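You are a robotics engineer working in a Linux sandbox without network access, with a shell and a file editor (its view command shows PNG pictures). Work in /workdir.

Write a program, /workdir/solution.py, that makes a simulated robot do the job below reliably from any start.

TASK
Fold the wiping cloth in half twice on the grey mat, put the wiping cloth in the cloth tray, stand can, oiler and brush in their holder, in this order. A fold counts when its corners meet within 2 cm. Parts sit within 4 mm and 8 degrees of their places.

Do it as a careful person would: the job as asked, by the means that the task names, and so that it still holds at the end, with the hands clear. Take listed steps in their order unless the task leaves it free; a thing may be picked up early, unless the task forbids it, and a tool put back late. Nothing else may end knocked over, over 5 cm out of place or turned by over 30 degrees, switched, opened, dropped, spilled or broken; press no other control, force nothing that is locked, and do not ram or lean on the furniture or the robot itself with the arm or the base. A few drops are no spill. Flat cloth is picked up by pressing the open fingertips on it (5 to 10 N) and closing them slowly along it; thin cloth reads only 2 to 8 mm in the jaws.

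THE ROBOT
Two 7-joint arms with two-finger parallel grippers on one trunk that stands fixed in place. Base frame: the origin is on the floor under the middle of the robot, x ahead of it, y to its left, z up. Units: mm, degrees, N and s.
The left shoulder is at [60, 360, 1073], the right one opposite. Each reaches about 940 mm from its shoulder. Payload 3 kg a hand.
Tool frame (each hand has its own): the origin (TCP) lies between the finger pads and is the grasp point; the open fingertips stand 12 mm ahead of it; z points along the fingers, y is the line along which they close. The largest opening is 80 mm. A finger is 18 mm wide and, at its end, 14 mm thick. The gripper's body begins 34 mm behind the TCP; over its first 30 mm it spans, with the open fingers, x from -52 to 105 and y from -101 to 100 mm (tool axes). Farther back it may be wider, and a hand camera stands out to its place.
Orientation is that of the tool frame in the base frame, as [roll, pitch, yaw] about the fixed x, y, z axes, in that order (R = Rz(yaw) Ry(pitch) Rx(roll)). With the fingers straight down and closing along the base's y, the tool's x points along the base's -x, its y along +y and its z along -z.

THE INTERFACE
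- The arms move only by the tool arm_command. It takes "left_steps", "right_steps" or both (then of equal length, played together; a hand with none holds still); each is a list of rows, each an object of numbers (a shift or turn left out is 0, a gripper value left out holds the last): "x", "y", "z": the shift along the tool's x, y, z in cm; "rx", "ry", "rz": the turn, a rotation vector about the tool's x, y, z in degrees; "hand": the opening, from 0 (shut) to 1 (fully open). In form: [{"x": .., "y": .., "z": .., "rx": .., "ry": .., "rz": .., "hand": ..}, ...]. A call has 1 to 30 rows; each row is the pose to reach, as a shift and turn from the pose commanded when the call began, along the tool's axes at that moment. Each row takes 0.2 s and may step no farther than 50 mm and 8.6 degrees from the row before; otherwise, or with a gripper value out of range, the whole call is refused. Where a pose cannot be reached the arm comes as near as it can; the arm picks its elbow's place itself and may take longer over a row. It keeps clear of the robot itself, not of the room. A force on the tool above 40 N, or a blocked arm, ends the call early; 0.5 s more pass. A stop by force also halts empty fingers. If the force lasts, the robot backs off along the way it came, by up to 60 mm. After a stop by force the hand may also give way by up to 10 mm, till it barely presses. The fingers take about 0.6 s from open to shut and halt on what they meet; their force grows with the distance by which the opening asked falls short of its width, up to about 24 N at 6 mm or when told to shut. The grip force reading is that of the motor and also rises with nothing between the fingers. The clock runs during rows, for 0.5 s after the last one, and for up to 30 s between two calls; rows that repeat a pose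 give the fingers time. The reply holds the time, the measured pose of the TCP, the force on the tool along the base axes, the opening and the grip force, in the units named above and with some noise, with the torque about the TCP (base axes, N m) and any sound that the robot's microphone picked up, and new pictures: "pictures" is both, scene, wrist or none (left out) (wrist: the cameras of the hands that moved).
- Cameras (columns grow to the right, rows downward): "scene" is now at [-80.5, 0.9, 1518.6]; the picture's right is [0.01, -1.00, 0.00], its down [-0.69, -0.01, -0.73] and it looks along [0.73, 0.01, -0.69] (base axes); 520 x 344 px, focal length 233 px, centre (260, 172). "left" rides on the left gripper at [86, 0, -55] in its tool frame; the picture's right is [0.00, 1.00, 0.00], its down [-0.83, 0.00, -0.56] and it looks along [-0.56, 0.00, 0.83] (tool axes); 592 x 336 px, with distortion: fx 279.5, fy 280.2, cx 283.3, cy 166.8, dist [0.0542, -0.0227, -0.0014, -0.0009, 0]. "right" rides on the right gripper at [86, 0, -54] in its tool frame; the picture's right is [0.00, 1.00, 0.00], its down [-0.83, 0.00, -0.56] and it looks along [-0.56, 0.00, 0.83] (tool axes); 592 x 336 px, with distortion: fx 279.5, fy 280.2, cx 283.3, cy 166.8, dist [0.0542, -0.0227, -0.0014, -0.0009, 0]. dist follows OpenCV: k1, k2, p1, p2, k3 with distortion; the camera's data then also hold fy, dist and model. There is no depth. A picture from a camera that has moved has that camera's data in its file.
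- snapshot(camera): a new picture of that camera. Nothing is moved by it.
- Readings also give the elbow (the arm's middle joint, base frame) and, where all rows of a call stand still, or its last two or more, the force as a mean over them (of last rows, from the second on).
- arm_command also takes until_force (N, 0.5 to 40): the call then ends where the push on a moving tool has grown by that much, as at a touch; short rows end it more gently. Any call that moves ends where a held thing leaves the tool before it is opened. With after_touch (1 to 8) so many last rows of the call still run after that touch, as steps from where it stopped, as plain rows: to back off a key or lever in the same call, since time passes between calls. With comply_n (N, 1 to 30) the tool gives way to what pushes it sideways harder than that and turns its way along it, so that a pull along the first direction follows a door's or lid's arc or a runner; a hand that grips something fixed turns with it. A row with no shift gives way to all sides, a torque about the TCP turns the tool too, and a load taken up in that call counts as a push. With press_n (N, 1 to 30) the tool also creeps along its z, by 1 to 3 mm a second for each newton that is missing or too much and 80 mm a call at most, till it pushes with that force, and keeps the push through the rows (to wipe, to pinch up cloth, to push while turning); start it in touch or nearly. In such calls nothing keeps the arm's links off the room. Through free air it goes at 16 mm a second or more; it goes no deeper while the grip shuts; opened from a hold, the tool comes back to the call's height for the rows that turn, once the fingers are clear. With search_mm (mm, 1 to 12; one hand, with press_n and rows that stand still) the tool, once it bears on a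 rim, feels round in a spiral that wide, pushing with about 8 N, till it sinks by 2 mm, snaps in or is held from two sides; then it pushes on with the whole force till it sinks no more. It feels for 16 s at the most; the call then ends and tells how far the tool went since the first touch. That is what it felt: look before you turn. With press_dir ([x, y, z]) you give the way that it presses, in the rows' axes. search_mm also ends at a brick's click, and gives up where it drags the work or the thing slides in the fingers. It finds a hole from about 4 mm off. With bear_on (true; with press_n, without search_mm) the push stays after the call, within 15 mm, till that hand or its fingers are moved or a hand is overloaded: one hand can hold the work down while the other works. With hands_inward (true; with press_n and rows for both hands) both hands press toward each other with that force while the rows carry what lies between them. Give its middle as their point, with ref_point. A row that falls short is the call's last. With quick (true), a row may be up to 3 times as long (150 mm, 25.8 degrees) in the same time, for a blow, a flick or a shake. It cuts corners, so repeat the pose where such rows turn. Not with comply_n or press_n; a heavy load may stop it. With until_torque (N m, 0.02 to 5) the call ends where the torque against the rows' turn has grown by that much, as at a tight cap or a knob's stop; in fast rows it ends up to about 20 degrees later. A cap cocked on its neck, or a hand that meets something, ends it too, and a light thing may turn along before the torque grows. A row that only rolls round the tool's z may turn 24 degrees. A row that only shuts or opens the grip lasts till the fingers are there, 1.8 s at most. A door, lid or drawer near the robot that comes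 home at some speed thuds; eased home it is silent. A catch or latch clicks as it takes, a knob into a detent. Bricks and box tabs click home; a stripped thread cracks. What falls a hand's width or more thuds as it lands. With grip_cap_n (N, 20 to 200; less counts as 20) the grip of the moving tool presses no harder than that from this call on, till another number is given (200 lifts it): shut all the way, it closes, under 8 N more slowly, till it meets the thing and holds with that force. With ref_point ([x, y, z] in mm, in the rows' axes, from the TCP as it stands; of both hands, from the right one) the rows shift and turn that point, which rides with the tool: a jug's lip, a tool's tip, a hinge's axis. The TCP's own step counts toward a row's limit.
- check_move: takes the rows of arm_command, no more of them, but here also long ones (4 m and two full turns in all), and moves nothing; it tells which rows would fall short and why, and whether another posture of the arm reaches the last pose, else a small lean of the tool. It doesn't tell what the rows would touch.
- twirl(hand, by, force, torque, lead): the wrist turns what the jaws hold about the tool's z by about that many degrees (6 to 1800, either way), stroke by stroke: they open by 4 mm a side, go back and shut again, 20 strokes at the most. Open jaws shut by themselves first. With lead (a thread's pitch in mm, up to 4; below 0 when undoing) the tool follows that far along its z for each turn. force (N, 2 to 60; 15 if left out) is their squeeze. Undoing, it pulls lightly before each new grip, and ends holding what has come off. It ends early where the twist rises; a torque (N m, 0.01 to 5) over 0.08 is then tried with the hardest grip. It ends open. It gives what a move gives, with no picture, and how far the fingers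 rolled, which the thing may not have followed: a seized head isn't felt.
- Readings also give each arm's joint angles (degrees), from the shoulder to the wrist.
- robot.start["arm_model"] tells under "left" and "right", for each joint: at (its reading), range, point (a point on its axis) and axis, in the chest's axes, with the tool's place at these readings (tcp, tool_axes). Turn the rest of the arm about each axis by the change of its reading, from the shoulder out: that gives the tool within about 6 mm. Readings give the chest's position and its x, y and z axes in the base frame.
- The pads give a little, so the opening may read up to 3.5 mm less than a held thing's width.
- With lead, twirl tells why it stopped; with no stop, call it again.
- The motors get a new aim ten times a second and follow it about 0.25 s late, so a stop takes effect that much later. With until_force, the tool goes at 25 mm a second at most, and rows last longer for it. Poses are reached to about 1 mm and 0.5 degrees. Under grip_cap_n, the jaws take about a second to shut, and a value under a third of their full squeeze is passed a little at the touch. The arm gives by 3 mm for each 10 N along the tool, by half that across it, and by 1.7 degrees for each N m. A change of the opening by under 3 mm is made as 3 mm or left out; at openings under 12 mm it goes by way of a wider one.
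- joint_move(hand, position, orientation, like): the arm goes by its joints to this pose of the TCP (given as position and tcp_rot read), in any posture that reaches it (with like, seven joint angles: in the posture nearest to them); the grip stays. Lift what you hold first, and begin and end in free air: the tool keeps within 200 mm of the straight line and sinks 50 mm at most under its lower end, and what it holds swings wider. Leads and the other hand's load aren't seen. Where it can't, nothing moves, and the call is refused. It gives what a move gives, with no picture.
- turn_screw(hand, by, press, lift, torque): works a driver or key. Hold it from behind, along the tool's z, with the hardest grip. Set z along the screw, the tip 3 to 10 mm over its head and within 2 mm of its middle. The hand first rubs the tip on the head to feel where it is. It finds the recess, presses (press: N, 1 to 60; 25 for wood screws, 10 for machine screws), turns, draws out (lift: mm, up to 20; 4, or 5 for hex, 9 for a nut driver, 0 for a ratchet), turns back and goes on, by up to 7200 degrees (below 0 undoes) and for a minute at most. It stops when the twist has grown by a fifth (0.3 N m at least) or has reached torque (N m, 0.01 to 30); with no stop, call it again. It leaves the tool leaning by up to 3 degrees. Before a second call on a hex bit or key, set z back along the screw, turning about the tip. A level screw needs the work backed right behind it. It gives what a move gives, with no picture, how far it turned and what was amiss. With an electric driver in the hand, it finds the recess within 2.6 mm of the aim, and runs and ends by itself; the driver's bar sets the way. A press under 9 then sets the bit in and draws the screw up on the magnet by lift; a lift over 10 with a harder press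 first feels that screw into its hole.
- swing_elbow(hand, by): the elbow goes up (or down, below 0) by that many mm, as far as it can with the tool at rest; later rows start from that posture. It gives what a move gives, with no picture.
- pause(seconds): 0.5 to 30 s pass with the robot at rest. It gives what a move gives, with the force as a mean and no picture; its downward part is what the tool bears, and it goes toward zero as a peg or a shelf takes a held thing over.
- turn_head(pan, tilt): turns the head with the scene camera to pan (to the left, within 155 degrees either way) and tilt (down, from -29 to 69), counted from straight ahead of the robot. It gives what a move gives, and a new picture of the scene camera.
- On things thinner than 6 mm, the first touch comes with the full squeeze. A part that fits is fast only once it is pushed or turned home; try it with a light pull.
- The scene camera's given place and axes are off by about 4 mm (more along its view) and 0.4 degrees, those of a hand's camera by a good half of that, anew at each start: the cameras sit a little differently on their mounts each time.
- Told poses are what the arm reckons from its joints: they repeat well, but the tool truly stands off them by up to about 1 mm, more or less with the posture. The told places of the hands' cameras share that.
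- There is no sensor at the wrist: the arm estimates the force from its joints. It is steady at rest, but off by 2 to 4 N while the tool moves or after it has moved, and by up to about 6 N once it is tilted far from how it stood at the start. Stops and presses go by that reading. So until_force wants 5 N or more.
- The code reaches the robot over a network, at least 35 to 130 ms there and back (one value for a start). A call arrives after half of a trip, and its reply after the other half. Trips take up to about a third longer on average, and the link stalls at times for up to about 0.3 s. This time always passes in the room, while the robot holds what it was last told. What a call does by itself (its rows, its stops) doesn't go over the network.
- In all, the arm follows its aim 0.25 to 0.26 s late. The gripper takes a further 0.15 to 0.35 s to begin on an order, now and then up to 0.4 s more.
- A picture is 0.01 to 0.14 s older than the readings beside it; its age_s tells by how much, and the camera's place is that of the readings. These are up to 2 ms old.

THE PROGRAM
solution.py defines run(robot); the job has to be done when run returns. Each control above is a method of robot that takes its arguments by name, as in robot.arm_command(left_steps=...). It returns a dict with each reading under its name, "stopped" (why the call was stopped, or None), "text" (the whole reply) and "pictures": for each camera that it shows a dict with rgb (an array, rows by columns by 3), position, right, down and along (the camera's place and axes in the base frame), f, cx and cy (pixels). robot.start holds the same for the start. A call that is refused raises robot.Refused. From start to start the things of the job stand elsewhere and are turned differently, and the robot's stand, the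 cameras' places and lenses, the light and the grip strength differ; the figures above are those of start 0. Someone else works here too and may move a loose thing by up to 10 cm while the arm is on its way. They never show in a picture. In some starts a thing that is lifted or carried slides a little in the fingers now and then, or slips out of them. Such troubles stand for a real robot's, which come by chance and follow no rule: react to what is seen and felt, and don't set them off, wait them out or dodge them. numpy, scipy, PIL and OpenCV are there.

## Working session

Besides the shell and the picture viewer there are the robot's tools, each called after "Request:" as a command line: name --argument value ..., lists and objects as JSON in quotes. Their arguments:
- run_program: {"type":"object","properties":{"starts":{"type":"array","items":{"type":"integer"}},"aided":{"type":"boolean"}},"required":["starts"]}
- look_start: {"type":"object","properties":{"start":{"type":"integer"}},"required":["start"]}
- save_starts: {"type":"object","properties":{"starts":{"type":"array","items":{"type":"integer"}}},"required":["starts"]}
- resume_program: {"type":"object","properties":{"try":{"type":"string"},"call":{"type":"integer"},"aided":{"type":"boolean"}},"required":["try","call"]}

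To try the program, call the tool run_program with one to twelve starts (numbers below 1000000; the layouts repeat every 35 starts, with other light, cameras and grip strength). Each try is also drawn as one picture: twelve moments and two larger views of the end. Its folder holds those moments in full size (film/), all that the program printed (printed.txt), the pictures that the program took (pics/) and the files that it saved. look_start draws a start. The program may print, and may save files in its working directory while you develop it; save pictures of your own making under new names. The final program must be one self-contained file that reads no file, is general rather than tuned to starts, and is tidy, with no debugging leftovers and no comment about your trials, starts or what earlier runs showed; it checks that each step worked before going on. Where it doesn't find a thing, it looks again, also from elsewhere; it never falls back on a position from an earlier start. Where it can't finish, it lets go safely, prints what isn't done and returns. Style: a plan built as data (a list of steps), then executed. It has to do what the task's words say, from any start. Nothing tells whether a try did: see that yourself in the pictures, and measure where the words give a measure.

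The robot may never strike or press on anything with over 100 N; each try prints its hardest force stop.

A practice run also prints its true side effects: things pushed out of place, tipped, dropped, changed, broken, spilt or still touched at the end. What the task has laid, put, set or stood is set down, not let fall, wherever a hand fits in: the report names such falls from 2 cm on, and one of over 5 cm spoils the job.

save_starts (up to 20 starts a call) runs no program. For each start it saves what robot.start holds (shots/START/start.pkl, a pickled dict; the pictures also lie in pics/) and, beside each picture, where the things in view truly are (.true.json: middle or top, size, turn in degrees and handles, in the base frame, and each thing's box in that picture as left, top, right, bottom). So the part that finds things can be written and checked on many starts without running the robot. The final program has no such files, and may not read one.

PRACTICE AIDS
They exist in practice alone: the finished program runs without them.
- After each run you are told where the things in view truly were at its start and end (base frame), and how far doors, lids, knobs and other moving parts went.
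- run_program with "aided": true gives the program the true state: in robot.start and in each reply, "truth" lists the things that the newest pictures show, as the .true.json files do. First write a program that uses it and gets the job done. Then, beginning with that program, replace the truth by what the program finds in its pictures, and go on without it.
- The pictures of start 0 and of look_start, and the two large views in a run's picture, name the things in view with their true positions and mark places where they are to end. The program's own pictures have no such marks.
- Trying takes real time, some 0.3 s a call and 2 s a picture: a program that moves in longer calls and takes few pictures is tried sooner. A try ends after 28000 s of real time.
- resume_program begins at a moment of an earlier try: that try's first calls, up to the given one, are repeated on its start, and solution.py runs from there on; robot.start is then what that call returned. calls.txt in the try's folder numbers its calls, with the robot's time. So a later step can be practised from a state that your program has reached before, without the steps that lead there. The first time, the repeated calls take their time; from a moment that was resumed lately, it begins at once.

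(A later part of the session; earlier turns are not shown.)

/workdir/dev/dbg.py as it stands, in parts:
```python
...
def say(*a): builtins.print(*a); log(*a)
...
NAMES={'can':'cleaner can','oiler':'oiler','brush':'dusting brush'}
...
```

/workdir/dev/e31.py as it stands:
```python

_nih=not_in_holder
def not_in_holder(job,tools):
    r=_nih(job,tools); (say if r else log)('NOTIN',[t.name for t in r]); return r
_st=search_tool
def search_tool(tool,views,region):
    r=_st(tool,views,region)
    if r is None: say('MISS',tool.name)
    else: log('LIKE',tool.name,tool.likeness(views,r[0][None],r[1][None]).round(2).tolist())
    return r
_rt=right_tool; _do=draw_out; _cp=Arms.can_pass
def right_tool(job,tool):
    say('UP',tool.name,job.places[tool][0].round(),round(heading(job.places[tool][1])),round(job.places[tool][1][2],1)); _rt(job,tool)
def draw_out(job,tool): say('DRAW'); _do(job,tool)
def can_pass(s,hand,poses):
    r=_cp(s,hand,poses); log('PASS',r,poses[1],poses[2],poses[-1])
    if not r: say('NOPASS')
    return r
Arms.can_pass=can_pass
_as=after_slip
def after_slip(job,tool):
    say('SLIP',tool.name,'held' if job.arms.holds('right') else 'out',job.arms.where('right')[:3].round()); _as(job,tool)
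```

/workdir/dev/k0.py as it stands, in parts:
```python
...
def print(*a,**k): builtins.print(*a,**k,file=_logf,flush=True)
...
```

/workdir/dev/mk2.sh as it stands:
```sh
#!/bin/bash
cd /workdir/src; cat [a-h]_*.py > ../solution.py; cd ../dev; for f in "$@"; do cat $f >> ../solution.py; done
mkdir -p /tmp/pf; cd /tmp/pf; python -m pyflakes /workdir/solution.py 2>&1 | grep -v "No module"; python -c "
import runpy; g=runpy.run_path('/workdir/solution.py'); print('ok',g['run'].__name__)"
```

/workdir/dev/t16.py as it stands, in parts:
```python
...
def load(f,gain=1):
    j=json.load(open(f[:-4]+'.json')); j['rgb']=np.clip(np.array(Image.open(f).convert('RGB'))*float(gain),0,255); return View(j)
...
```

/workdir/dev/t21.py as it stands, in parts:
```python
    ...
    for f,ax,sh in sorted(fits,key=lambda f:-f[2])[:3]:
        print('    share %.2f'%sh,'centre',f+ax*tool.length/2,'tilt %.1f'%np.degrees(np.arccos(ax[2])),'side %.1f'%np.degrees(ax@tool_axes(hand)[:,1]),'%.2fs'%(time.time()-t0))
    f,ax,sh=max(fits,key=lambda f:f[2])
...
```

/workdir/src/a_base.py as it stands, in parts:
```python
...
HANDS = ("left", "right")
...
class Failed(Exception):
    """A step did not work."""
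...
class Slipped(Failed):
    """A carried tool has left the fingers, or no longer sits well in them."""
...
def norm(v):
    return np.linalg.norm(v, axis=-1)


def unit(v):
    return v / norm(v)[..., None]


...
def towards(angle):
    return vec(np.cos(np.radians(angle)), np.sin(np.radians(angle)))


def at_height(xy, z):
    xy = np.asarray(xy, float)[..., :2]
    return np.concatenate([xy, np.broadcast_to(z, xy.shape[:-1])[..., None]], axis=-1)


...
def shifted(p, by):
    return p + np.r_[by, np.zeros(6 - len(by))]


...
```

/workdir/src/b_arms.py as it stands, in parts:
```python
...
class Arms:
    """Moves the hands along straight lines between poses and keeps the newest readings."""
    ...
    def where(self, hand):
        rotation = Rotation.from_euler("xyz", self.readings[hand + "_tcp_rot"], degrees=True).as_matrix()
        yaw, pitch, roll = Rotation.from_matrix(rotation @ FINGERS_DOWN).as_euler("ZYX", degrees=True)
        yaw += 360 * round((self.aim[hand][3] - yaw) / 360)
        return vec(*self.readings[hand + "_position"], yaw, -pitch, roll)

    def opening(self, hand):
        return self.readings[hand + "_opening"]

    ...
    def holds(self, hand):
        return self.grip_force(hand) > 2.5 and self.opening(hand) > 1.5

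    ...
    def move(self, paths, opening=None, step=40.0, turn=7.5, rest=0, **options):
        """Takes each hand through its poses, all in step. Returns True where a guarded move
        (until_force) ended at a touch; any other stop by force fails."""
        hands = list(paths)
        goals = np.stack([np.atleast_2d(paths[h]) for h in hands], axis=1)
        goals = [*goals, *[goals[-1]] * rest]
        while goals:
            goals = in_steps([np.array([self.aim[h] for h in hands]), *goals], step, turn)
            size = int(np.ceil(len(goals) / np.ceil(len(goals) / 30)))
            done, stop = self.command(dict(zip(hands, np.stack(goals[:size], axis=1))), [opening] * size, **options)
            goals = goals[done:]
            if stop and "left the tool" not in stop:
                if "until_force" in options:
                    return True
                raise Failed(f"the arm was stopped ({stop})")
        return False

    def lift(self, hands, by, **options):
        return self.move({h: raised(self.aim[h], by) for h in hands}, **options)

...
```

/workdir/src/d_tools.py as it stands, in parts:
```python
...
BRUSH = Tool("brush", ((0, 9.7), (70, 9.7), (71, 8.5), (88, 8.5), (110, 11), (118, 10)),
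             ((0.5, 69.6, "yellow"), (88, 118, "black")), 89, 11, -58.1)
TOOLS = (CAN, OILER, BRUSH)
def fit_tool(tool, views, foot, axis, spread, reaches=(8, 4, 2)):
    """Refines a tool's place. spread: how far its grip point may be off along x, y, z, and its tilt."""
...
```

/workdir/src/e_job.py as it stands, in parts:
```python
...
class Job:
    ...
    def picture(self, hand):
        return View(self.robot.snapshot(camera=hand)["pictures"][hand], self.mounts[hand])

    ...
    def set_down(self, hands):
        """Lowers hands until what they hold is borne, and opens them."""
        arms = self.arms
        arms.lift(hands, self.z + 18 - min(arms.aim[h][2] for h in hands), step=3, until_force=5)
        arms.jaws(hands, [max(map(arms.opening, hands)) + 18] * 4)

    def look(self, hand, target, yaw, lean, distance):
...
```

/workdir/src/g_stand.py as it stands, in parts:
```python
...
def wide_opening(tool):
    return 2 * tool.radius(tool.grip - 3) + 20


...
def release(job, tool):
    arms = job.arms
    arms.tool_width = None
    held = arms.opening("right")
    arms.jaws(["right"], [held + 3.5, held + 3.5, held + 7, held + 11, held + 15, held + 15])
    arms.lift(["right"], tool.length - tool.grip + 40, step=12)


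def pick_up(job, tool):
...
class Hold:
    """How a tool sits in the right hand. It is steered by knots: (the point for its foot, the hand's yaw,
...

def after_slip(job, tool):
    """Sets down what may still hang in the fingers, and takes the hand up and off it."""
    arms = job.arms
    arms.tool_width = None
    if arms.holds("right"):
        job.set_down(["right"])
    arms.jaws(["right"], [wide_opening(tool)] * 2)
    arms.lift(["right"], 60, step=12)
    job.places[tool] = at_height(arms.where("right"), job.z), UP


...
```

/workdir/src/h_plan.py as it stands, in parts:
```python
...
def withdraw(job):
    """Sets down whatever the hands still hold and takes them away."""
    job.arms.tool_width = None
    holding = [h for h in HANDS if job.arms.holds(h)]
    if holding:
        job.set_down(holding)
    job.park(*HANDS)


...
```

View /workdir/pics/m.png

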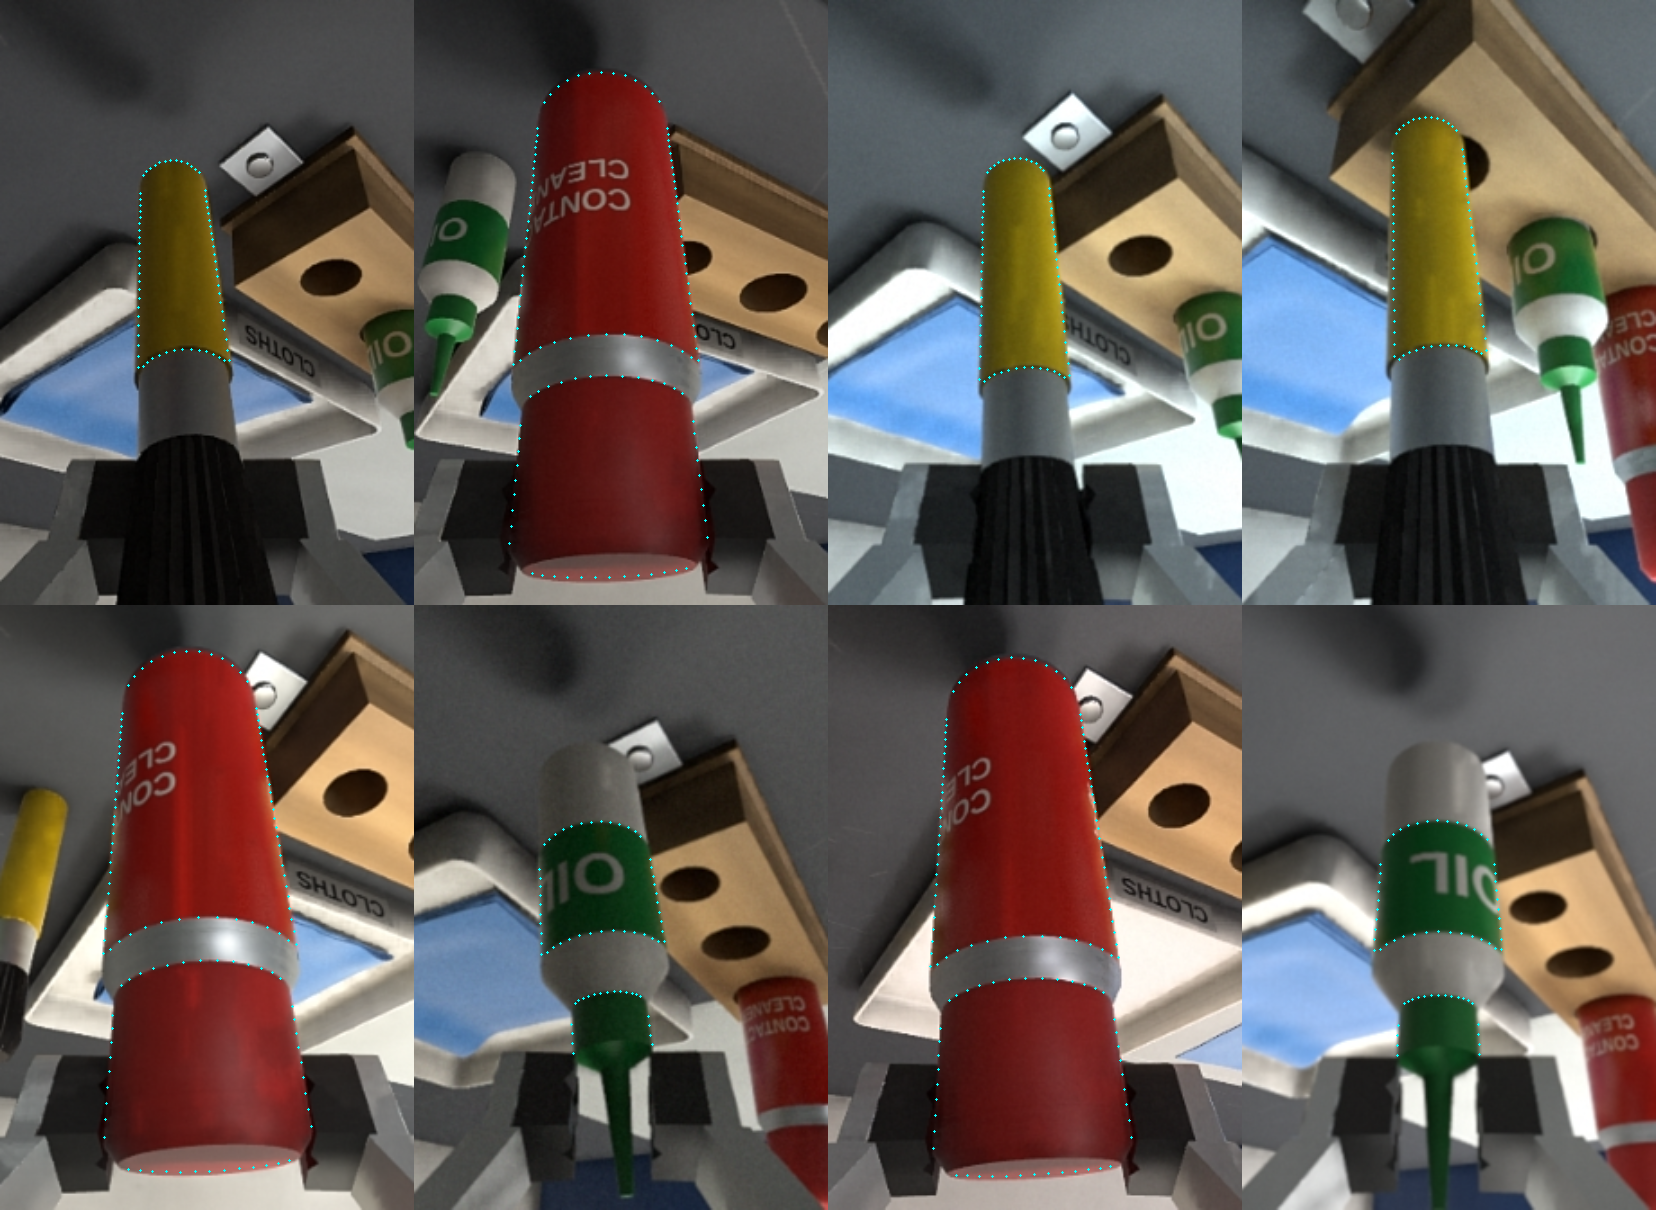

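```bash
cd /workdir; python - <<'E'
import pickle
L=dict(pickle.load(open('runs/067_start125/log.pkl','rb')))
for k in (250,254): print(k,[t for t in L[k]['truth'] if 'brush' in t['name']])
E
sed -i "s/'%.2fs'%(time.time()-t0))/'along %.1f'%np.degrees(ax[:2]@towards(hand[3])),'foot',f)/" dev/t21.py; python dev/t21.py | head -16; ls dev/e3*.py; cat dev/e30.py
```

```text
250 [{'name': 'dusting brush', 'centre': [819.0, -292.0, 799.0], 'size': [22.0, 22.0, 118.0], 'yaw': -78.0, 'tilt': 0, 'foot_top_z': [740.0, 858.0]}]
254 [{'name': 'dusting brush', 'centre': [640.0, -269.0, 835.0], 'size': [22.0, 22.0, 118.0], 'yaw': -74.0, 'tilt': 10, 'foot_top_z': [775.0, 895.0]}]
067_start125 brush true [640.0, -269.0, 835.0] 10 hand [ 642.  -264.   874.6   45.    20.    -0. ] [ 1.7 -1.6  3.1  0.1  0.1  0. ]
    share 0.85 centre [ 643.3 -267.6  834. ] tilt 8.9 side 4.6 along -7.6 foot [ 652.2 -265.4  775.7]
    share 0.79 centre [ 643.9 -266.9  833.3] tilt 8.6 side 4.6 along -7.2 foot [ 652.6 -265.   775. ]
    share 0.68 centre [ 643.1 -266.8  844.6] tilt 4.6 side 4.5 along -1.1 foot [ 647.2 -269.2  785.8]
067_start125 can true [602.0, -253.0, 839.0] 2 hand [ 602.  -252.5  896.4   30.3   20.2   -0.1] [ 1.7 -1.6  3.1  0.1  0.1  0. ]
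    share 0.95 centre [ 603.3 -254.   839.3] tilt 1.7 side 1.6 along -0.0 foot [ 604.2 -255.5  776.8]
    share 0.95 centre [ 603.3 -254.   839.4] tilt 1.7 side 1.6 along -0.0 foot [ 604.2 -255.6  776.9]
    share 0.94 centre [ 603.2 -254.   839.4] tilt 1.7 side 1.6 along -0.1 foot [ 604.2 -255.6  777. ]
055_start78 brush true [644.0, -248.0, 834.0] 5 hand [ 642.3 -247.7  874.7   45.    20.4    0.2] [-0.2 -2.1  2.   0.1 -0.   0. ]
    share 0.99 centre [ 644.4 -249.8  835. ] tilt 4.5 side 2.8 along -3.7 foot [ 649.  -249.1  776.2]
    share 0.99 centre [ 644.6 -249.6  834.8] tilt 4.4 side 2.8 along -3.5 foot [ 649.1 -249.   775.9]
    share 0.99 centre [ 644.4 -249.8  834.9] tilt 4.5 side 2.8 along -3.7 foot [ 649.  -249.   776.1]
056_start78 brush true [637.0, -202.0, 835.0] 4 hand [ 643.1 -193.5  873.8   45.4   21.5   -0.3] [-0.2 -2.   1.9  0.1 -0.   0. ]
    share 0.68 centre [ 641.2 -199.5  831.9] tilt 3.9 side 3.6 along 0.4 foot [ 643.8 -202.6  773. ]
    share 0.65 centre [ 640.6 -200.   841.7] tilt 8.0 side 3.0 along 7.3 foot [ 637.8 -207.7  783.3]
    share 0.63 centre [ 641.1 -199.1  847.8] tilt 6.6 side 3.0 along 5.7 foot [ 639.4 -205.7  789.2]
dev/e3.py
dev/e30.py
dev/e31.py
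dev/e32.py
dev/e33.py
dev/e34.py
dev/e35.py
dev/e36.py
dev/e37.py
dev/e38.py

PLAN=PLAN[:4]+[("park",lambda job:job.park('left')),("tray",measure_tray)]+PLAN[-4:]
def check_tray(job): pass
```

```bash
cd /workdir; python - <<'E'
def sub(p,old,new):
    s=open(p).read(); assert s.count(old)==1,(p,old); open(p,'w').write(s.replace(old,new))
sub('src/b_arms.py','''                raise Failed(f"the arm was stopped ({stop})")''','''                raise (Slipped if self.tool_width else Failed)(f"the arm was stopped ({stop})")''')
sub('src/e_job.py','''        """Lowers hands until what they hold is borne, and opens them."""
        arms = self.arms
        arms.lift(hands, self.z + 18 - min(arms.aim[h][2] for h in hands), step=3, until_force=5)
        arms.jaws(hands, [max(map(arms.opening, hands)) + 18] * 4)
''','''        """Lowers hands until what they hold is borne."""
        self.arms.lift(hands, self.z + 18 - min(self.arms.aim[h][2] for h in hands), step=3, until_force=5)
''')
sub('src/h_plan.py','''    job.arms.tool_width = None
    holding = [h for h in HANDS if job.arms.holds(h)]
    if holding:
        job.set_down(holding)
''','''    arms = job.arms
    arms.tool_width = None
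    holding = [h for h in HANDS if arms.holds(h)]
    if holding:
        job.set_down(holding)
        arms.jaws(holding, [max(map(arms.opening, holding)) + 18] * 4)
''')
sub('src/g_stand.py','''def after_slip(job, tool):
    """Sets down what may still hang in the fingers, and takes the hand up and off it."""
    arms = job.arms
    arms.tool_width = None
    if arms.holds("right"):
        job.set_down(["right"])
    arms.jaws(["right"], [wide_opening(tool)] * 2)
''','''def seen_tilt(job, tool):
    """By how much more lean and roll the hand would bring the tool in its fingers upright; none if in doubt."""
    hand, view = job.arms.where("right"), job.picture("right")
    ways = np.array([towards(hand[3]), towards(hand[3] + 90)])
    axes = [unit(at_height(slope * ways[0], 1)) for slope in (-0.14, 0, 0.14)]
    fits = [fit_tool(tool, [view], hand[:3] - (tool.grip + slide) * axis, axis, (6, 6, 10, 10), (14, 8, 4, 1.5))
            for slide in (0, 10) for axis in axes]
    _, axis, share = max(fits, key=lambda fit: fit[2])
    return np.degrees(ways @ axis[:2]) if share > 0.75 else np.zeros(2)


def after_slip(job, tool):
    """Stands what may still hang in the fingers upright, and takes the hand up and off it."""
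    arms = job.arms
    arms.tool_width = None
    if arms.holds("right"):
        job.set_down(["right"])
        tilt = seen_tilt(job, tool)
        if 2 < norm(tilt) < 25:
            arms.lift(["right"], 5)
            arms.move({"right": shifted(arms.aim["right"], [0, 0, 0, 0, *tilt])}, turn=4)
            job.set_down(["right"])
    arms.jaws(["right"], [*np.linspace(arms.opening("right"), wide_opening(tool), 6)[1:], wide_opening(tool)])
''')
E
cat > dev/e39.py <<'E'

_seen=seen_tilt
def seen_tilt(job,tool):
    r=_seen(job,tool); say('TILT',tool.name,r,'true',job.robot.things[NAMES[tool.name]]['tilt']); return r
_jaws=Arms.jaws
def jaws(s,hands,openings,**k):
    if traceback.extract_stack()[-2].name=='after_slip' and s.holds('right'):
        s.robot.snapshot(camera='right'); say('LETGO',[(n,s.robot.things[v]['tilt']) for n,v in NAMES.items() if s.robot.things[v]['tilt']])
    _jaws(s,hands,openings,**k)
Arms.jaws=jaws
E
cat > dev/e40.py <<'E'

_ck=Hold.check; _done={}
TILTS=[(9,4),(-9,-5),(-8,5)]
def _check(s):
    n=_done.get(s.tool.name,0)
    if n<1+(s.tool is BRUSH):
        _done[s.tool.name]=n+1; a=s.job.arms
        a.move({'right':shifted(a.aim['right'],[0,-12,0,0,*TILTS[(n+TOOLS.index(s.tool)+int(a.aim['right'][1]))%3]])},turn=4)
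        raise Slipped('test')
    _ck(s)
Hold.check=_check
E
cd dev; ./mk2.sh dbg.py e31.py e30.py e39.py e40.py
```

```text
ok run
```

Request:
run_program --starts '[1,2,3]' --aided true

```text
start 1: the program ran to its end; ended at 549 s after 249 calls; force stops 0; side effects: none; picture: runs/069_start1/film.png
truly, at the start (base frame, mm): wiping cloth middle [765.0, 195.0, 742.0], its own corners [[604.0, 327.0, 741.0], [633.0, 33.0, 741.0], [926.0, 79.0, 741.0], [899.0, 343.0, 741.0]], 95% lying open; grey mat top [760.0, 200.0, 740.0], turned -90.0 degrees; cloth tray top [818.0, -135.0, 744.0], turned -90.0 degrees; cleaner can middle [628.0, -323.0, 802.0], turned -94.0 degrees; oiler middle [731.0, -333.0, 792.0], turned -125.0 degrees; dusting brush middle [849.0, -315.0, 799.0], turned -89.0 degrees; cloth tray middle [818.0, -135.0, 755.0], turned -90.0 degrees
truly, at the end (base frame, mm): wiping cloth middle [765.0, 195.0, 742.0], its own corners [[604.0, 327.0, 741.0], [633.0, 33.0, 741.0], [926.0, 79.0, 741.0], [899.0, 343.0, 741.0]], 95% lying open; grey mat top [760.0, 200.0, 740.0], turned -90.0 degrees; cloth tray top [818.0, -135.0, 744.0], turned -90.0 degrees; cleaner can middle [641.0, -84.0, 808.0], turned -94.0 degrees; oiler middle [641.0, -144.0, 798.0], turned -63.0 degrees; dusting brush middle [643.0, -193.0, 805.0], turned -22.0 degrees
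SLIP can held [ 642. -284.  896.]
TILT can [8.8 4.5] true 10
LETGO []
SLIP oiler held [ 642. -279.  870.]
TILT oiler [ 6.1 -4.4] true 9
LETGO [('oiler', 2)]
SLIP brush held [ 642. -274.  876.]
TILT brush [ 7.9 -4.9] true 9
LETGO []
SLIP brush out [ 642. -262.  876.]
SLIP brush held [ 643. -274.  875.]
TILT brush [-7.3 -3.8] true 10
LETGO [('brush', 2)]
[549.7 -15.3]

start 2: the program ran to its end; ended at 490 s after 231 calls; force stops 0; side effects: none; picture: runs/069_start2/film.png
truly, at the start (base frame, mm): wiping cloth middle [765.0, 195.0, 742.0], its own corners [[604.0, 327.0, 741.0], [633.0, 33.0, 741.0], [926.0, 79.0, 741.0], [899.0, 343.0, 741.0]], 95% lying open; grey mat top [760.0, 200.0, 740.0], turned -90.0 degrees; cloth tray top [818.0, -135.0, 744.0], turned -90.0 degrees; cleaner can middle [600.0, -264.0, 802.0], turned -120.0 degrees; oiler middle [651.0, -328.0, 792.0], turned -87.0 degrees; dusting brush middle [716.0, -311.0, 799.0], turned -97.0 degrees; cloth tray middle [818.0, -135.0, 755.0], turned -90.0 degrees
truly, at the end (base frame, mm): wiping cloth middle [765.0, 195.0, 742.0], its own corners [[604.0, 327.0, 741.0], [633.0, 33.0, 741.0], [926.0, 79.0, 741.0], [899.0, 343.0, 741.0]], 95% lying open; grey mat top [760.0, 200.0, 740.0], turned -90.0 degrees; cloth tray top [818.0, -135.0, 744.0], turned -90.0 degrees; cleaner can middle [641.0, -83.0, 808.0], turned -120.0 degrees; oiler middle [642.0, -144.0, 798.0], turned -25.0 degrees; dusting brush middle [642.0, -192.0, 805.0], turned -53.0 degrees
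SLIP can held [ 642. -285.  896.]
TILT can [9.1 4.8] true 10
LETGO []
SLIP oiler held [ 642. -278.  870.]
TILT oiler [ 7.1 -4.1] true 9
LETGO [('oiler', 1)]
SLIP brush held [ 642. -275.  875.]
TILT brush [8.8 4.4] true 10
LETGO [('brush', 1)]
SLIP brush held [ 642. -274.  875.]
TILT brush [ 7.8 -4.8] true 9
LETGO []
[549.9 -16.8]

start 3: the program ran to its end; ended at 571 s after 253 calls; force stops 0; side effects: none; picture: runs/069_start3/film.png
truly, at the start (base frame, mm): wiping cloth middle [765.0, 195.0, 742.0], its own corners [[604.0, 327.0, 741.0], [633.0, 33.0, 741.0], [926.0, 79.0, 741.0], [899.0, 343.0, 741.0]], 95% lying open; grey mat top [760.0, 200.0, 740.0], turned -90.0 degrees; cloth tray top [818.0, -135.0, 744.0], turned -90.0 degrees; cleaner can middle [596.0, -336.0, 802.0], turned -70.0 degrees; oiler middle [828.0, -326.0, 792.0], turned -91.0 degrees; dusting brush middle [704.0, -327.0, 799.0], turned -98.0 degrees; cloth tray middle [818.0, -135.0, 755.0], turned -90.0 degrees
truly, at the end (base frame, mm): wiping cloth middle [765.0, 195.0, 742.0], its own corners [[604.0, 327.0, 741.0], [633.0, 33.0, 741.0], [926.0, 79.0, 741.0], [899.0, 343.0, 741.0]], 95% lying open; grey mat top [760.0, 200.0, 740.0], turned -90.0 degrees; cloth tray top [818.0, -135.0, 744.0], turned -90.0 degrees; cleaner can middle [641.0, -84.0, 808.0], turned -69.0 degrees; oiler middle [642.0, -144.0, 798.0], turned -19.0 degrees; dusting brush middle [642.0, -193.0, 805.0], turned -54.0 degrees
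SLIP can held [ 642. -285.  896.]
TILT can [-8.6 -3.4] true 10
LETGO []
SLIP oiler held [ 823. -324.  848.]
TILT oiler [-0.4  0.6] true 0
LETGO []
SLIP oiler held [ 609. -258.  869.]
TILT oiler [ 6.6 -4.7] true 9
LETGO [('oiler', 1)]
SLIP brush held [ 642. -275.  874.]
TILT brush [-8.7 -3.8] true 10
LETGO []
SLIP brush held [ 642. -276.  874.]
TILT brush [8.7 4.3] true 10
LETGO [('brush', 1)]
[550.2 -15.7]
```

```bash
cd /workdir/dev; ./mk2.sh dbg.py e31.py e30.py e39.py
```

```text
ok run
```

Request:
run_program --starts '[105,107,108,115,118,123,124,125,126,133,78,79]' --aided true

```text
start 105: the program ran to its end; ended at 286 s after 131 calls; force stops 0; side effects: none; picture: runs/070_start105/film.png
truly, at the start (base frame, mm): wiping cloth middle [765.0, 195.0, 742.0], its own corners [[604.0, 327.0, 741.0], [633.0, 33.0, 741.0], [926.0, 79.0, 741.0], [899.0, 343.0, 741.0]], 95% lying open; grey mat top [760.0, 200.0, 740.0], turned -90.0 degrees; cloth tray top [818.0, -135.0, 744.0], turned -90.0 degrees; cleaner can middle [654.0, -308.0, 802.0], turned -65.0 degrees; oiler middle [858.0, -324.0, 792.0], turned -79.0 degrees; dusting brush middle [785.0, -331.0, 799.0], turned -78.0 degrees; cloth tray middle [818.0, -135.0, 755.0], turned -90.0 degrees
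truly, at the end (base frame, mm): wiping cloth middle [765.0, 195.0, 742.0], its own corners [[604.0, 327.0, 741.0], [633.0, 33.0, 741.0], [926.0, 79.0, 741.0], [899.0, 343.0, 741.0]], 95% lying open; grey mat top [760.0, 200.0, 740.0], turned -90.0 degrees; cloth tray top [818.0, -135.0, 744.0], turned -90.0 degrees; cleaner can middle [642.0, -84.0, 808.0], turned -65.0 degrees; oiler middle [641.0, -144.0, 798.0], turned -78.0 degrees; dusting brush middle [643.0, -193.0, 805.0], turned -63.0 degrees
[550.4 -15.3]

start 107: the program ran to its end; ended at 282 s after 131 calls; force stops 0; side effects: none; picture: runs/070_start107/film.png
truly, at the start (base frame, mm): wiping cloth middle [765.0, 195.0, 742.0], its own corners [[604.0, 327.0, 741.0], [633.0, 33.0, 741.0], [926.0, 79.0, 741.0], [899.0, 343.0, 741.0]], 95% lying open; grey mat top [760.0, 200.0, 740.0], turned -90.0 degrees; cloth tray top [818.0, -135.0, 744.0], turned -90.0 degrees; cleaner can middle [600.0, -264.0, 802.0], turned -120.0 degrees; oiler middle [651.0, -328.0, 792.0], turned -87.0 degrees; dusting brush middle [716.0, -311.0, 799.0], turned -97.0 degrees
truly, at the end (base frame, mm): wiping cloth middle [765.0, 195.0, 742.0], its own corners [[604.0, 327.0, 741.0], [633.0, 33.0, 741.0], [926.0, 79.0, 741.0], [899.0, 343.0, 741.0]], 95% lying open; grey mat top [760.0, 200.0, 740.0], turned -90.0 degrees; cloth tray top [818.0, -135.0, 744.0], turned -90.0 degrees; cleaner can middle [642.0, -83.0, 808.0], turned -119.0 degrees; oiler middle [641.0, -144.0, 798.0], turned -57.0 degrees; dusting brush middle [642.0, -193.0, 805.0], turned -82.0 degrees
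[549.7 -14.9]

start 108: the program ran to its end; ended at 288 s after 132 calls; force stops 0; side effects: none; picture: runs/070_start108/film.png
truly, at the start (base frame, mm): wiping cloth middle [765.0, 195.0, 742.0], its own corners [[604.0, 327.0, 741.0], [633.0, 33.0, 741.0], [926.0, 79.0, 741.0], [899.0, 343.0, 741.0]], 95% lying open; grey mat top [760.0, 200.0, 740.0], turned -90.0 degrees; cloth tray top [818.0, -135.0, 744.0], turned -90.0 degrees; cleaner can middle [596.0, -336.0, 802.0], turned -70.0 degrees; oiler middle [828.0, -326.0, 792.0], turned -91.0 degrees; dusting brush middle [704.0, -327.0, 799.0], turned -98.0 degrees; cloth tray middle [818.0, -135.0, 755.0], turned -90.0 degrees
truly, at the end (base frame, mm): wiping cloth middle [765.0, 195.0, 742.0], its own corners [[604.0, 327.0, 741.0], [633.0, 33.0, 741.0], [926.0, 79.0, 741.0], [899.0, 343.0, 741.0]], 95% lying open; grey mat top [760.0, 200.0, 740.0], turned -90.0 degrees; cloth tray top [818.0, -135.0, 744.0], turned -90.0 degrees; cleaner can middle [642.0, -82.0, 808.0], turned -70.0 degrees; oiler middle [641.0, -144.0, 798.0], turned -58.0 degrees; dusting brush middle [643.0, -192.0, 805.0], turned -83.0 degrees
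[550.2 -14.7]

start 115: the program ran to its end; ended at 280 s after 131 calls; force stops 0; side effects: none; picture: runs/070_start115/film.png
truly, at the start (base frame, mm): wiping cloth middle [765.0, 195.0, 742.0], its own corners [[604.0, 327.0, 741.0], [633.0, 33.0, 741.0], [926.0, 79.0, 741.0], [899.0, 343.0, 741.0]], 95% lying open; grey mat top [760.0, 200.0, 740.0], turned -90.0 degrees; cloth tray top [818.0, -135.0, 744.0], turned -90.0 degrees; cleaner can middle [596.0, -272.0, 802.0], turned -82.0 degrees; oiler middle [614.0, -340.0, 792.0], turned -60.0 degrees; dusting brush middle [753.0, -283.0, 799.0], turned -121.0 degrees; cloth tray middle [818.0, -135.0, 755.0], turned -90.0 degrees
truly, at the end (base frame, mm): wiping cloth middle [765.0, 195.0, 742.0], its own corners [[604.0, 327.0, 741.0], [633.0, 33.0, 741.0], [926.0, 79.0, 741.0], [899.0, 343.0, 741.0]], 95% lying open; grey mat top [760.0, 200.0, 740.0], turned -90.0 degrees; cloth tray top [818.0, -135.0, 744.0], turned -90.0 degrees; cleaner can middle [641.0, -83.0, 808.0], turned -82.0 degrees; oiler middle [642.0, -144.0, 798.0], turned -29.0 degrees; dusting brush middle [641.0, -192.0, 805.0], turned -106.0 degrees
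[549.9 -15.2]

start 118: the program ran to its end; ended at 360 s after 156 calls; force stops 0; side effects: none; picture: runs/070_start118/film.png
truly, at the start (base frame, mm): wiping cloth middle [765.0, 195.0, 742.0], its own corners [[604.0, 327.0, 741.0], [633.0, 33.0, 741.0], [926.0, 79.0, 741.0], [899.0, 343.0, 741.0]], 95% lying open; grey mat top [760.0, 200.0, 740.0], turned -90.0 degrees; cloth tray top [818.0, -135.0, 744.0], turned -90.0 degrees; cleaner can middle [667.0, -315.0, 802.0], turned -75.0 degrees; oiler middle [729.0, -295.0, 792.0], turned -84.0 degrees; dusting brush middle [820.0, -296.0, 799.0], turned -110.0 degrees
truly, at the end (base frame, mm): wiping cloth middle [765.0, 195.0, 742.0], its own corners [[604.0, 327.0, 741.0], [633.0, 33.0, 741.0], [926.0, 79.0, 741.0], [899.0, 343.0, 741.0]], 95% lying open; grey mat top [760.0, 200.0, 740.0], turned -90.0 degrees; cloth tray top [818.0, -135.0, 744.0], turned -90.0 degrees; cleaner can middle [641.0, -84.0, 808.0], turned -75.0 degrees; oiler middle [641.0, -144.0, 798.0], turned -26.0 degrees; dusting brush middle [641.0, -192.0, 805.0], turned -89.0 degrees
SLIP oiler held [ 642. -267.  869.]
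TILT oiler [-3.9 -0.4] true 2
LETGO [('oiler', 2)]
[550.5 -15.9]

start 123: the program ran to its end; ended at 283 s after 132 calls; force stops 0; side effects: none; picture: runs/070_start123/film.png
truly, at the start (base frame, mm): wiping cloth middle [765.0, 195.0, 742.0], its own corners [[604.0, 327.0, 741.0], [633.0, 33.0, 741.0], [926.0, 79.0, 741.0], [899.0, 343.0, 741.0]], 95% lying open; grey mat top [760.0, 200.0, 740.0], turned -90.0 degrees; cloth tray top [818.0, -135.0, 744.0], turned -90.0 degrees; cleaner can middle [618.0, -330.0, 802.0], turned -64.0 degrees; oiler middle [836.0, -343.0, 792.0], turned -87.0 degrees; dusting brush middle [713.0, -321.0, 799.0], turned -115.0 degrees
truly, at the end (base frame, mm): wiping cloth middle [765.0, 195.0, 742.0], its own corners [[604.0, 327.0, 741.0], [633.0, 33.0, 741.0], [926.0, 79.0, 741.0], [899.0, 343.0, 741.0]], 95% lying open; grey mat top [760.0, 200.0, 740.0], turned -90.0 degrees; cloth tray top [818.0, -135.0, 744.0], turned -90.0 degrees; cleaner can middle [641.0, -83.0, 808.0], turned -64.0 degrees; oiler middle [641.0, -144.0, 798.0], turned -58.0 degrees; dusting brush middle [642.0, -192.0, 805.0], turned -100.0 degrees
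[551.  -15.4]

start 124: the program ran to its end; ended at 278 s after 131 calls; force stops 0; side effects: none; picture: runs/070_start124/film.png
truly, at the start (base frame, mm): wiping cloth middle [765.0, 195.0, 742.0], its own corners [[604.0, 327.0, 741.0], [633.0, 33.0, 741.0], [926.0, 79.0, 741.0], [899.0, 343.0, 741.0]], 95% lying open; grey mat top [760.0, 200.0, 740.0], turned -90.0 degrees; cloth tray top [818.0, -135.0, 744.0], turned -90.0 degrees; cleaner can middle [649.0, -291.0, 802.0], turned -95.0 degrees; oiler middle [727.0, -347.0, 792.0], turned -114.0 degrees; dusting brush middle [835.0, -316.0, 799.0], turned -82.0 degrees
truly, at the end (base frame, mm): wiping cloth middle [765.0, 195.0, 742.0], its own corners [[604.0, 327.0, 741.0], [633.0, 33.0, 741.0], [926.0, 79.0, 741.0], [899.0, 343.0, 741.0]], 95% lying open; grey mat top [760.0, 200.0, 740.0], turned -90.0 degrees; cloth tray top [818.0, -135.0, 744.0], turned -90.0 degrees; cleaner can middle [641.0, -83.0, 808.0], turned -95.0 degrees; oiler middle [642.0, -143.0, 798.0], turned -84.0 degrees; dusting brush middle [641.0, -193.0, 805.0], turned -68.0 degrees
[549.9 -15.3]

start 125: the program ran to its end; ended at 279 s after 131 calls; force stops 0; side effects: none; picture: runs/070_start125/film.png
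truly, at the start (base frame, mm): wiping cloth middle [765.0, 195.0, 742.0], its own corners [[604.0, 327.0, 741.0], [633.0, 33.0, 741.0], [926.0, 79.0, 741.0], [899.0, 343.0, 741.0]], 95% lying open; grey mat top [760.0, 200.0, 740.0], turned -90.0 degrees; cloth tray top [818.0, -135.0, 744.0], turned -90.0 degrees; cleaner can middle [659.0, -352.0, 802.0], turned -115.0 degrees; oiler middle [675.0, -275.0, 792.0], turned -113.0 degrees; dusting brush middle [819.0, -292.0, 799.0], turned -78.0 degrees; cloth tray middle [818.0, -135.0, 755.0], turned -90.0 degrees
truly, at the end (base frame, mm): wiping cloth middle [765.0, 195.0, 742.0], its own corners [[604.0, 327.0, 741.0], [633.0, 33.0, 741.0], [926.0, 79.0, 741.0], [899.0, 343.0, 741.0]], 95% lying open; grey mat top [760.0, 200.0, 740.0], turned -90.0 degrees; cloth tray top [818.0, -135.0, 744.0], turned -90.0 degrees; cleaner can middle [642.0, -84.0, 808.0], turned -115.0 degrees; oiler middle [642.0, -143.0, 798.0], turned -83.0 degrees; dusting brush middle [642.0, -193.0, 805.0], turned -63.0 degrees
[549.  -15.3]

start 126: the program ran to its end; ended at 533 s after 235 calls; force stops 0; side effects: none; picture: runs/070_start126/film.png
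truly, at the start (base frame, mm): wiping cloth middle [765.0, 195.0, 742.0], its own corners [[604.0, 327.0, 741.0], [633.0, 33.0, 741.0], [926.0, 79.0, 741.0], [899.0, 343.0, 741.0]], 95% lying open; grey mat top [760.0, 200.0, 740.0], turned -90.0 degrees; cloth tray top [818.0, -135.0, 744.0], turned -90.0 degrees; cleaner can middle [630.0, -337.0, 802.0], turned -79.0 degrees; oiler middle [710.0, -331.0, 792.0], turned -75.0 degrees; dusting brush middle [793.0, -309.0, 799.0], turned -72.0 degrees
truly, at the end (base frame, mm): wiping cloth middle [765.0, 195.0, 742.0], its own corners [[604.0, 327.0, 741.0], [633.0, 33.0, 741.0], [926.0, 79.0, 741.0], [899.0, 343.0, 741.0]], 95% lying open; grey mat top [760.0, 200.0, 740.0], turned -90.0 degrees; cloth tray top [818.0, -135.0, 744.0], turned -90.0 degrees; cleaner can middle [641.0, -83.0, 808.0], turned -79.0 degrees; oiler middle [641.0, -143.0, 798.0], turned -45.0 degrees; dusting brush middle [642.0, -192.0, 805.0], turned -34.0 degrees
SLIP brush out [ 641. -262.  874.]
UP brush [ 615. -267.  751.] -143 -0.0
UP brush [ 659. -366.  751.] -169 0.0
UP brush [ 670. -289.  750.] -80 -0.0
SLIP brush out [ 641. -261.  875.]
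UP brush [ 614. -259.  751.] -111 -0.0
[550.4 -15. ]

start 133: the program ran to its end; ended at 288 s after 132 calls; force stops 0; side effects: none; picture: runs/070_start133/film.png
truly, at the start (base frame, mm): wiping cloth middle [765.0, 195.0, 742.0], its own corners [[604.0, 327.0, 741.0], [633.0, 33.0, 741.0], [926.0, 79.0, 741.0], [899.0, 343.0, 741.0]], 95% lying open; grey mat top [760.0, 200.0, 740.0], turned -90.0 degrees; cloth tray top [818.0, -135.0, 744.0], turned -90.0 degrees; cleaner can middle [776.0, -356.0, 802.0], turned -97.0 degrees; oiler middle [676.0, -283.0, 792.0], turned -90.0 degrees; dusting brush middle [723.0, -322.0, 799.0], turned -71.0 degrees; cloth tray middle [818.0, -135.0, 755.0], turned -90.0 degrees
truly, at the end (base frame, mm): wiping cloth middle [765.0, 195.0, 742.0], its own corners [[604.0, 327.0, 741.0], [633.0, 33.0, 741.0], [926.0, 79.0, 741.0], [899.0, 343.0, 741.0]], 95% lying open; grey mat top [760.0, 200.0, 740.0], turned -90.0 degrees; cloth tray top [818.0, -135.0, 744.0], turned -90.0 degrees; cleaner can middle [641.0, -84.0, 808.0], turned -98.0 degrees; oiler middle [641.0, -144.0, 798.0], turned -40.0 degrees; dusting brush middle [642.0, -192.0, 805.0], turned -56.0 degrees
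[551.1 -15.5]

start 78: the program ran to its end; ended at 353 s after 156 calls; force stops 0; side effects: none; picture: runs/070_start78/film.png
truly, at the start (base frame, mm): wiping cloth middle [765.0, 195.0, 742.0], its own corners [[604.0, 327.0, 741.0], [633.0, 33.0, 741.0], [926.0, 79.0, 741.0], [899.0, 343.0, 741.0]], 95% lying open; grey mat top [760.0, 200.0, 740.0], turned -90.0 degrees; cloth tray top [818.0, -135.0, 744.0], turned -90.0 degrees; cleaner can middle [646.0, -303.0, 802.0], turned -76.0 degrees; oiler middle [798.0, -352.0, 792.0], turned -103.0 degrees; dusting brush middle [818.0, -302.0, 799.0], turned -71.0 degrees
truly, at the end (base frame, mm): wiping cloth middle [765.0, 195.0, 742.0], its own corners [[604.0, 327.0, 741.0], [633.0, 33.0, 741.0], [926.0, 79.0, 741.0], [899.0, 343.0, 741.0]], 95% lying open; grey mat top [760.0, 200.0, 740.0], turned -90.0 degrees; cloth tray top [818.0, -135.0, 744.0], turned -90.0 degrees; cleaner can middle [642.0, -83.0, 808.0], turned -76.0 degrees; oiler middle [643.0, -144.0, 798.0], turned -73.0 degrees; dusting brush middle [642.0, -192.0, 805.0], turned -39.0 degrees
SLIP brush held [ 642. -265.  875.]
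TILT brush [-10.5   2.8] true 11
LETGO []
[549.7 -15. ]

start 79: the program ran to its end; ended at 346 s after 156 calls; force stops 0; side effects: none; picture: runs/070_start79/film.png
truly, at the start (base frame, mm): wiping cloth middle [765.0, 195.0, 742.0], its own corners [[604.0, 327.0, 741.0], [633.0, 33.0, 741.0], [926.0, 79.0, 741.0], [899.0, 343.0, 741.0]], 95% lying open; grey mat top [760.0, 200.0, 740.0], turned -90.0 degrees; cloth tray top [818.0, -135.0, 744.0], turned -90.0 degrees; cleaner can middle [641.0, -308.0, 802.0], turned -69.0 degrees; oiler middle [719.0, -327.0, 792.0], turned -75.0 degrees; dusting brush middle [799.0, -278.0, 799.0], turned -113.0 degrees; cloth tray middle [818.0, -135.0, 755.0], turned -90.0 degrees
truly, at the end (base frame, mm): wiping cloth middle [765.0, 195.0, 742.0], its own corners [[604.0, 327.0, 741.0], [633.0, 33.0, 741.0], [926.0, 79.0, 741.0], [899.0, 343.0, 741.0]], 95% lying open; grey mat top [760.0, 200.0, 740.0], turned -90.0 degrees; cloth tray top [818.0, -135.0, 744.0], turned -90.0 degrees; cleaner can middle [641.0, -83.0, 808.0], turned -69.0 degrees; oiler middle [641.0, -144.0, 798.0], turned 16.0 degrees; dusting brush middle [642.0, -192.0, 805.0], turned -97.0 degrees
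SLIP oiler held [ 643. -267.  846.]
TILT oiler [-5.9 -0.7] true 4
LETGO [('oiler', 2)]
[550.7 -15.2]
```

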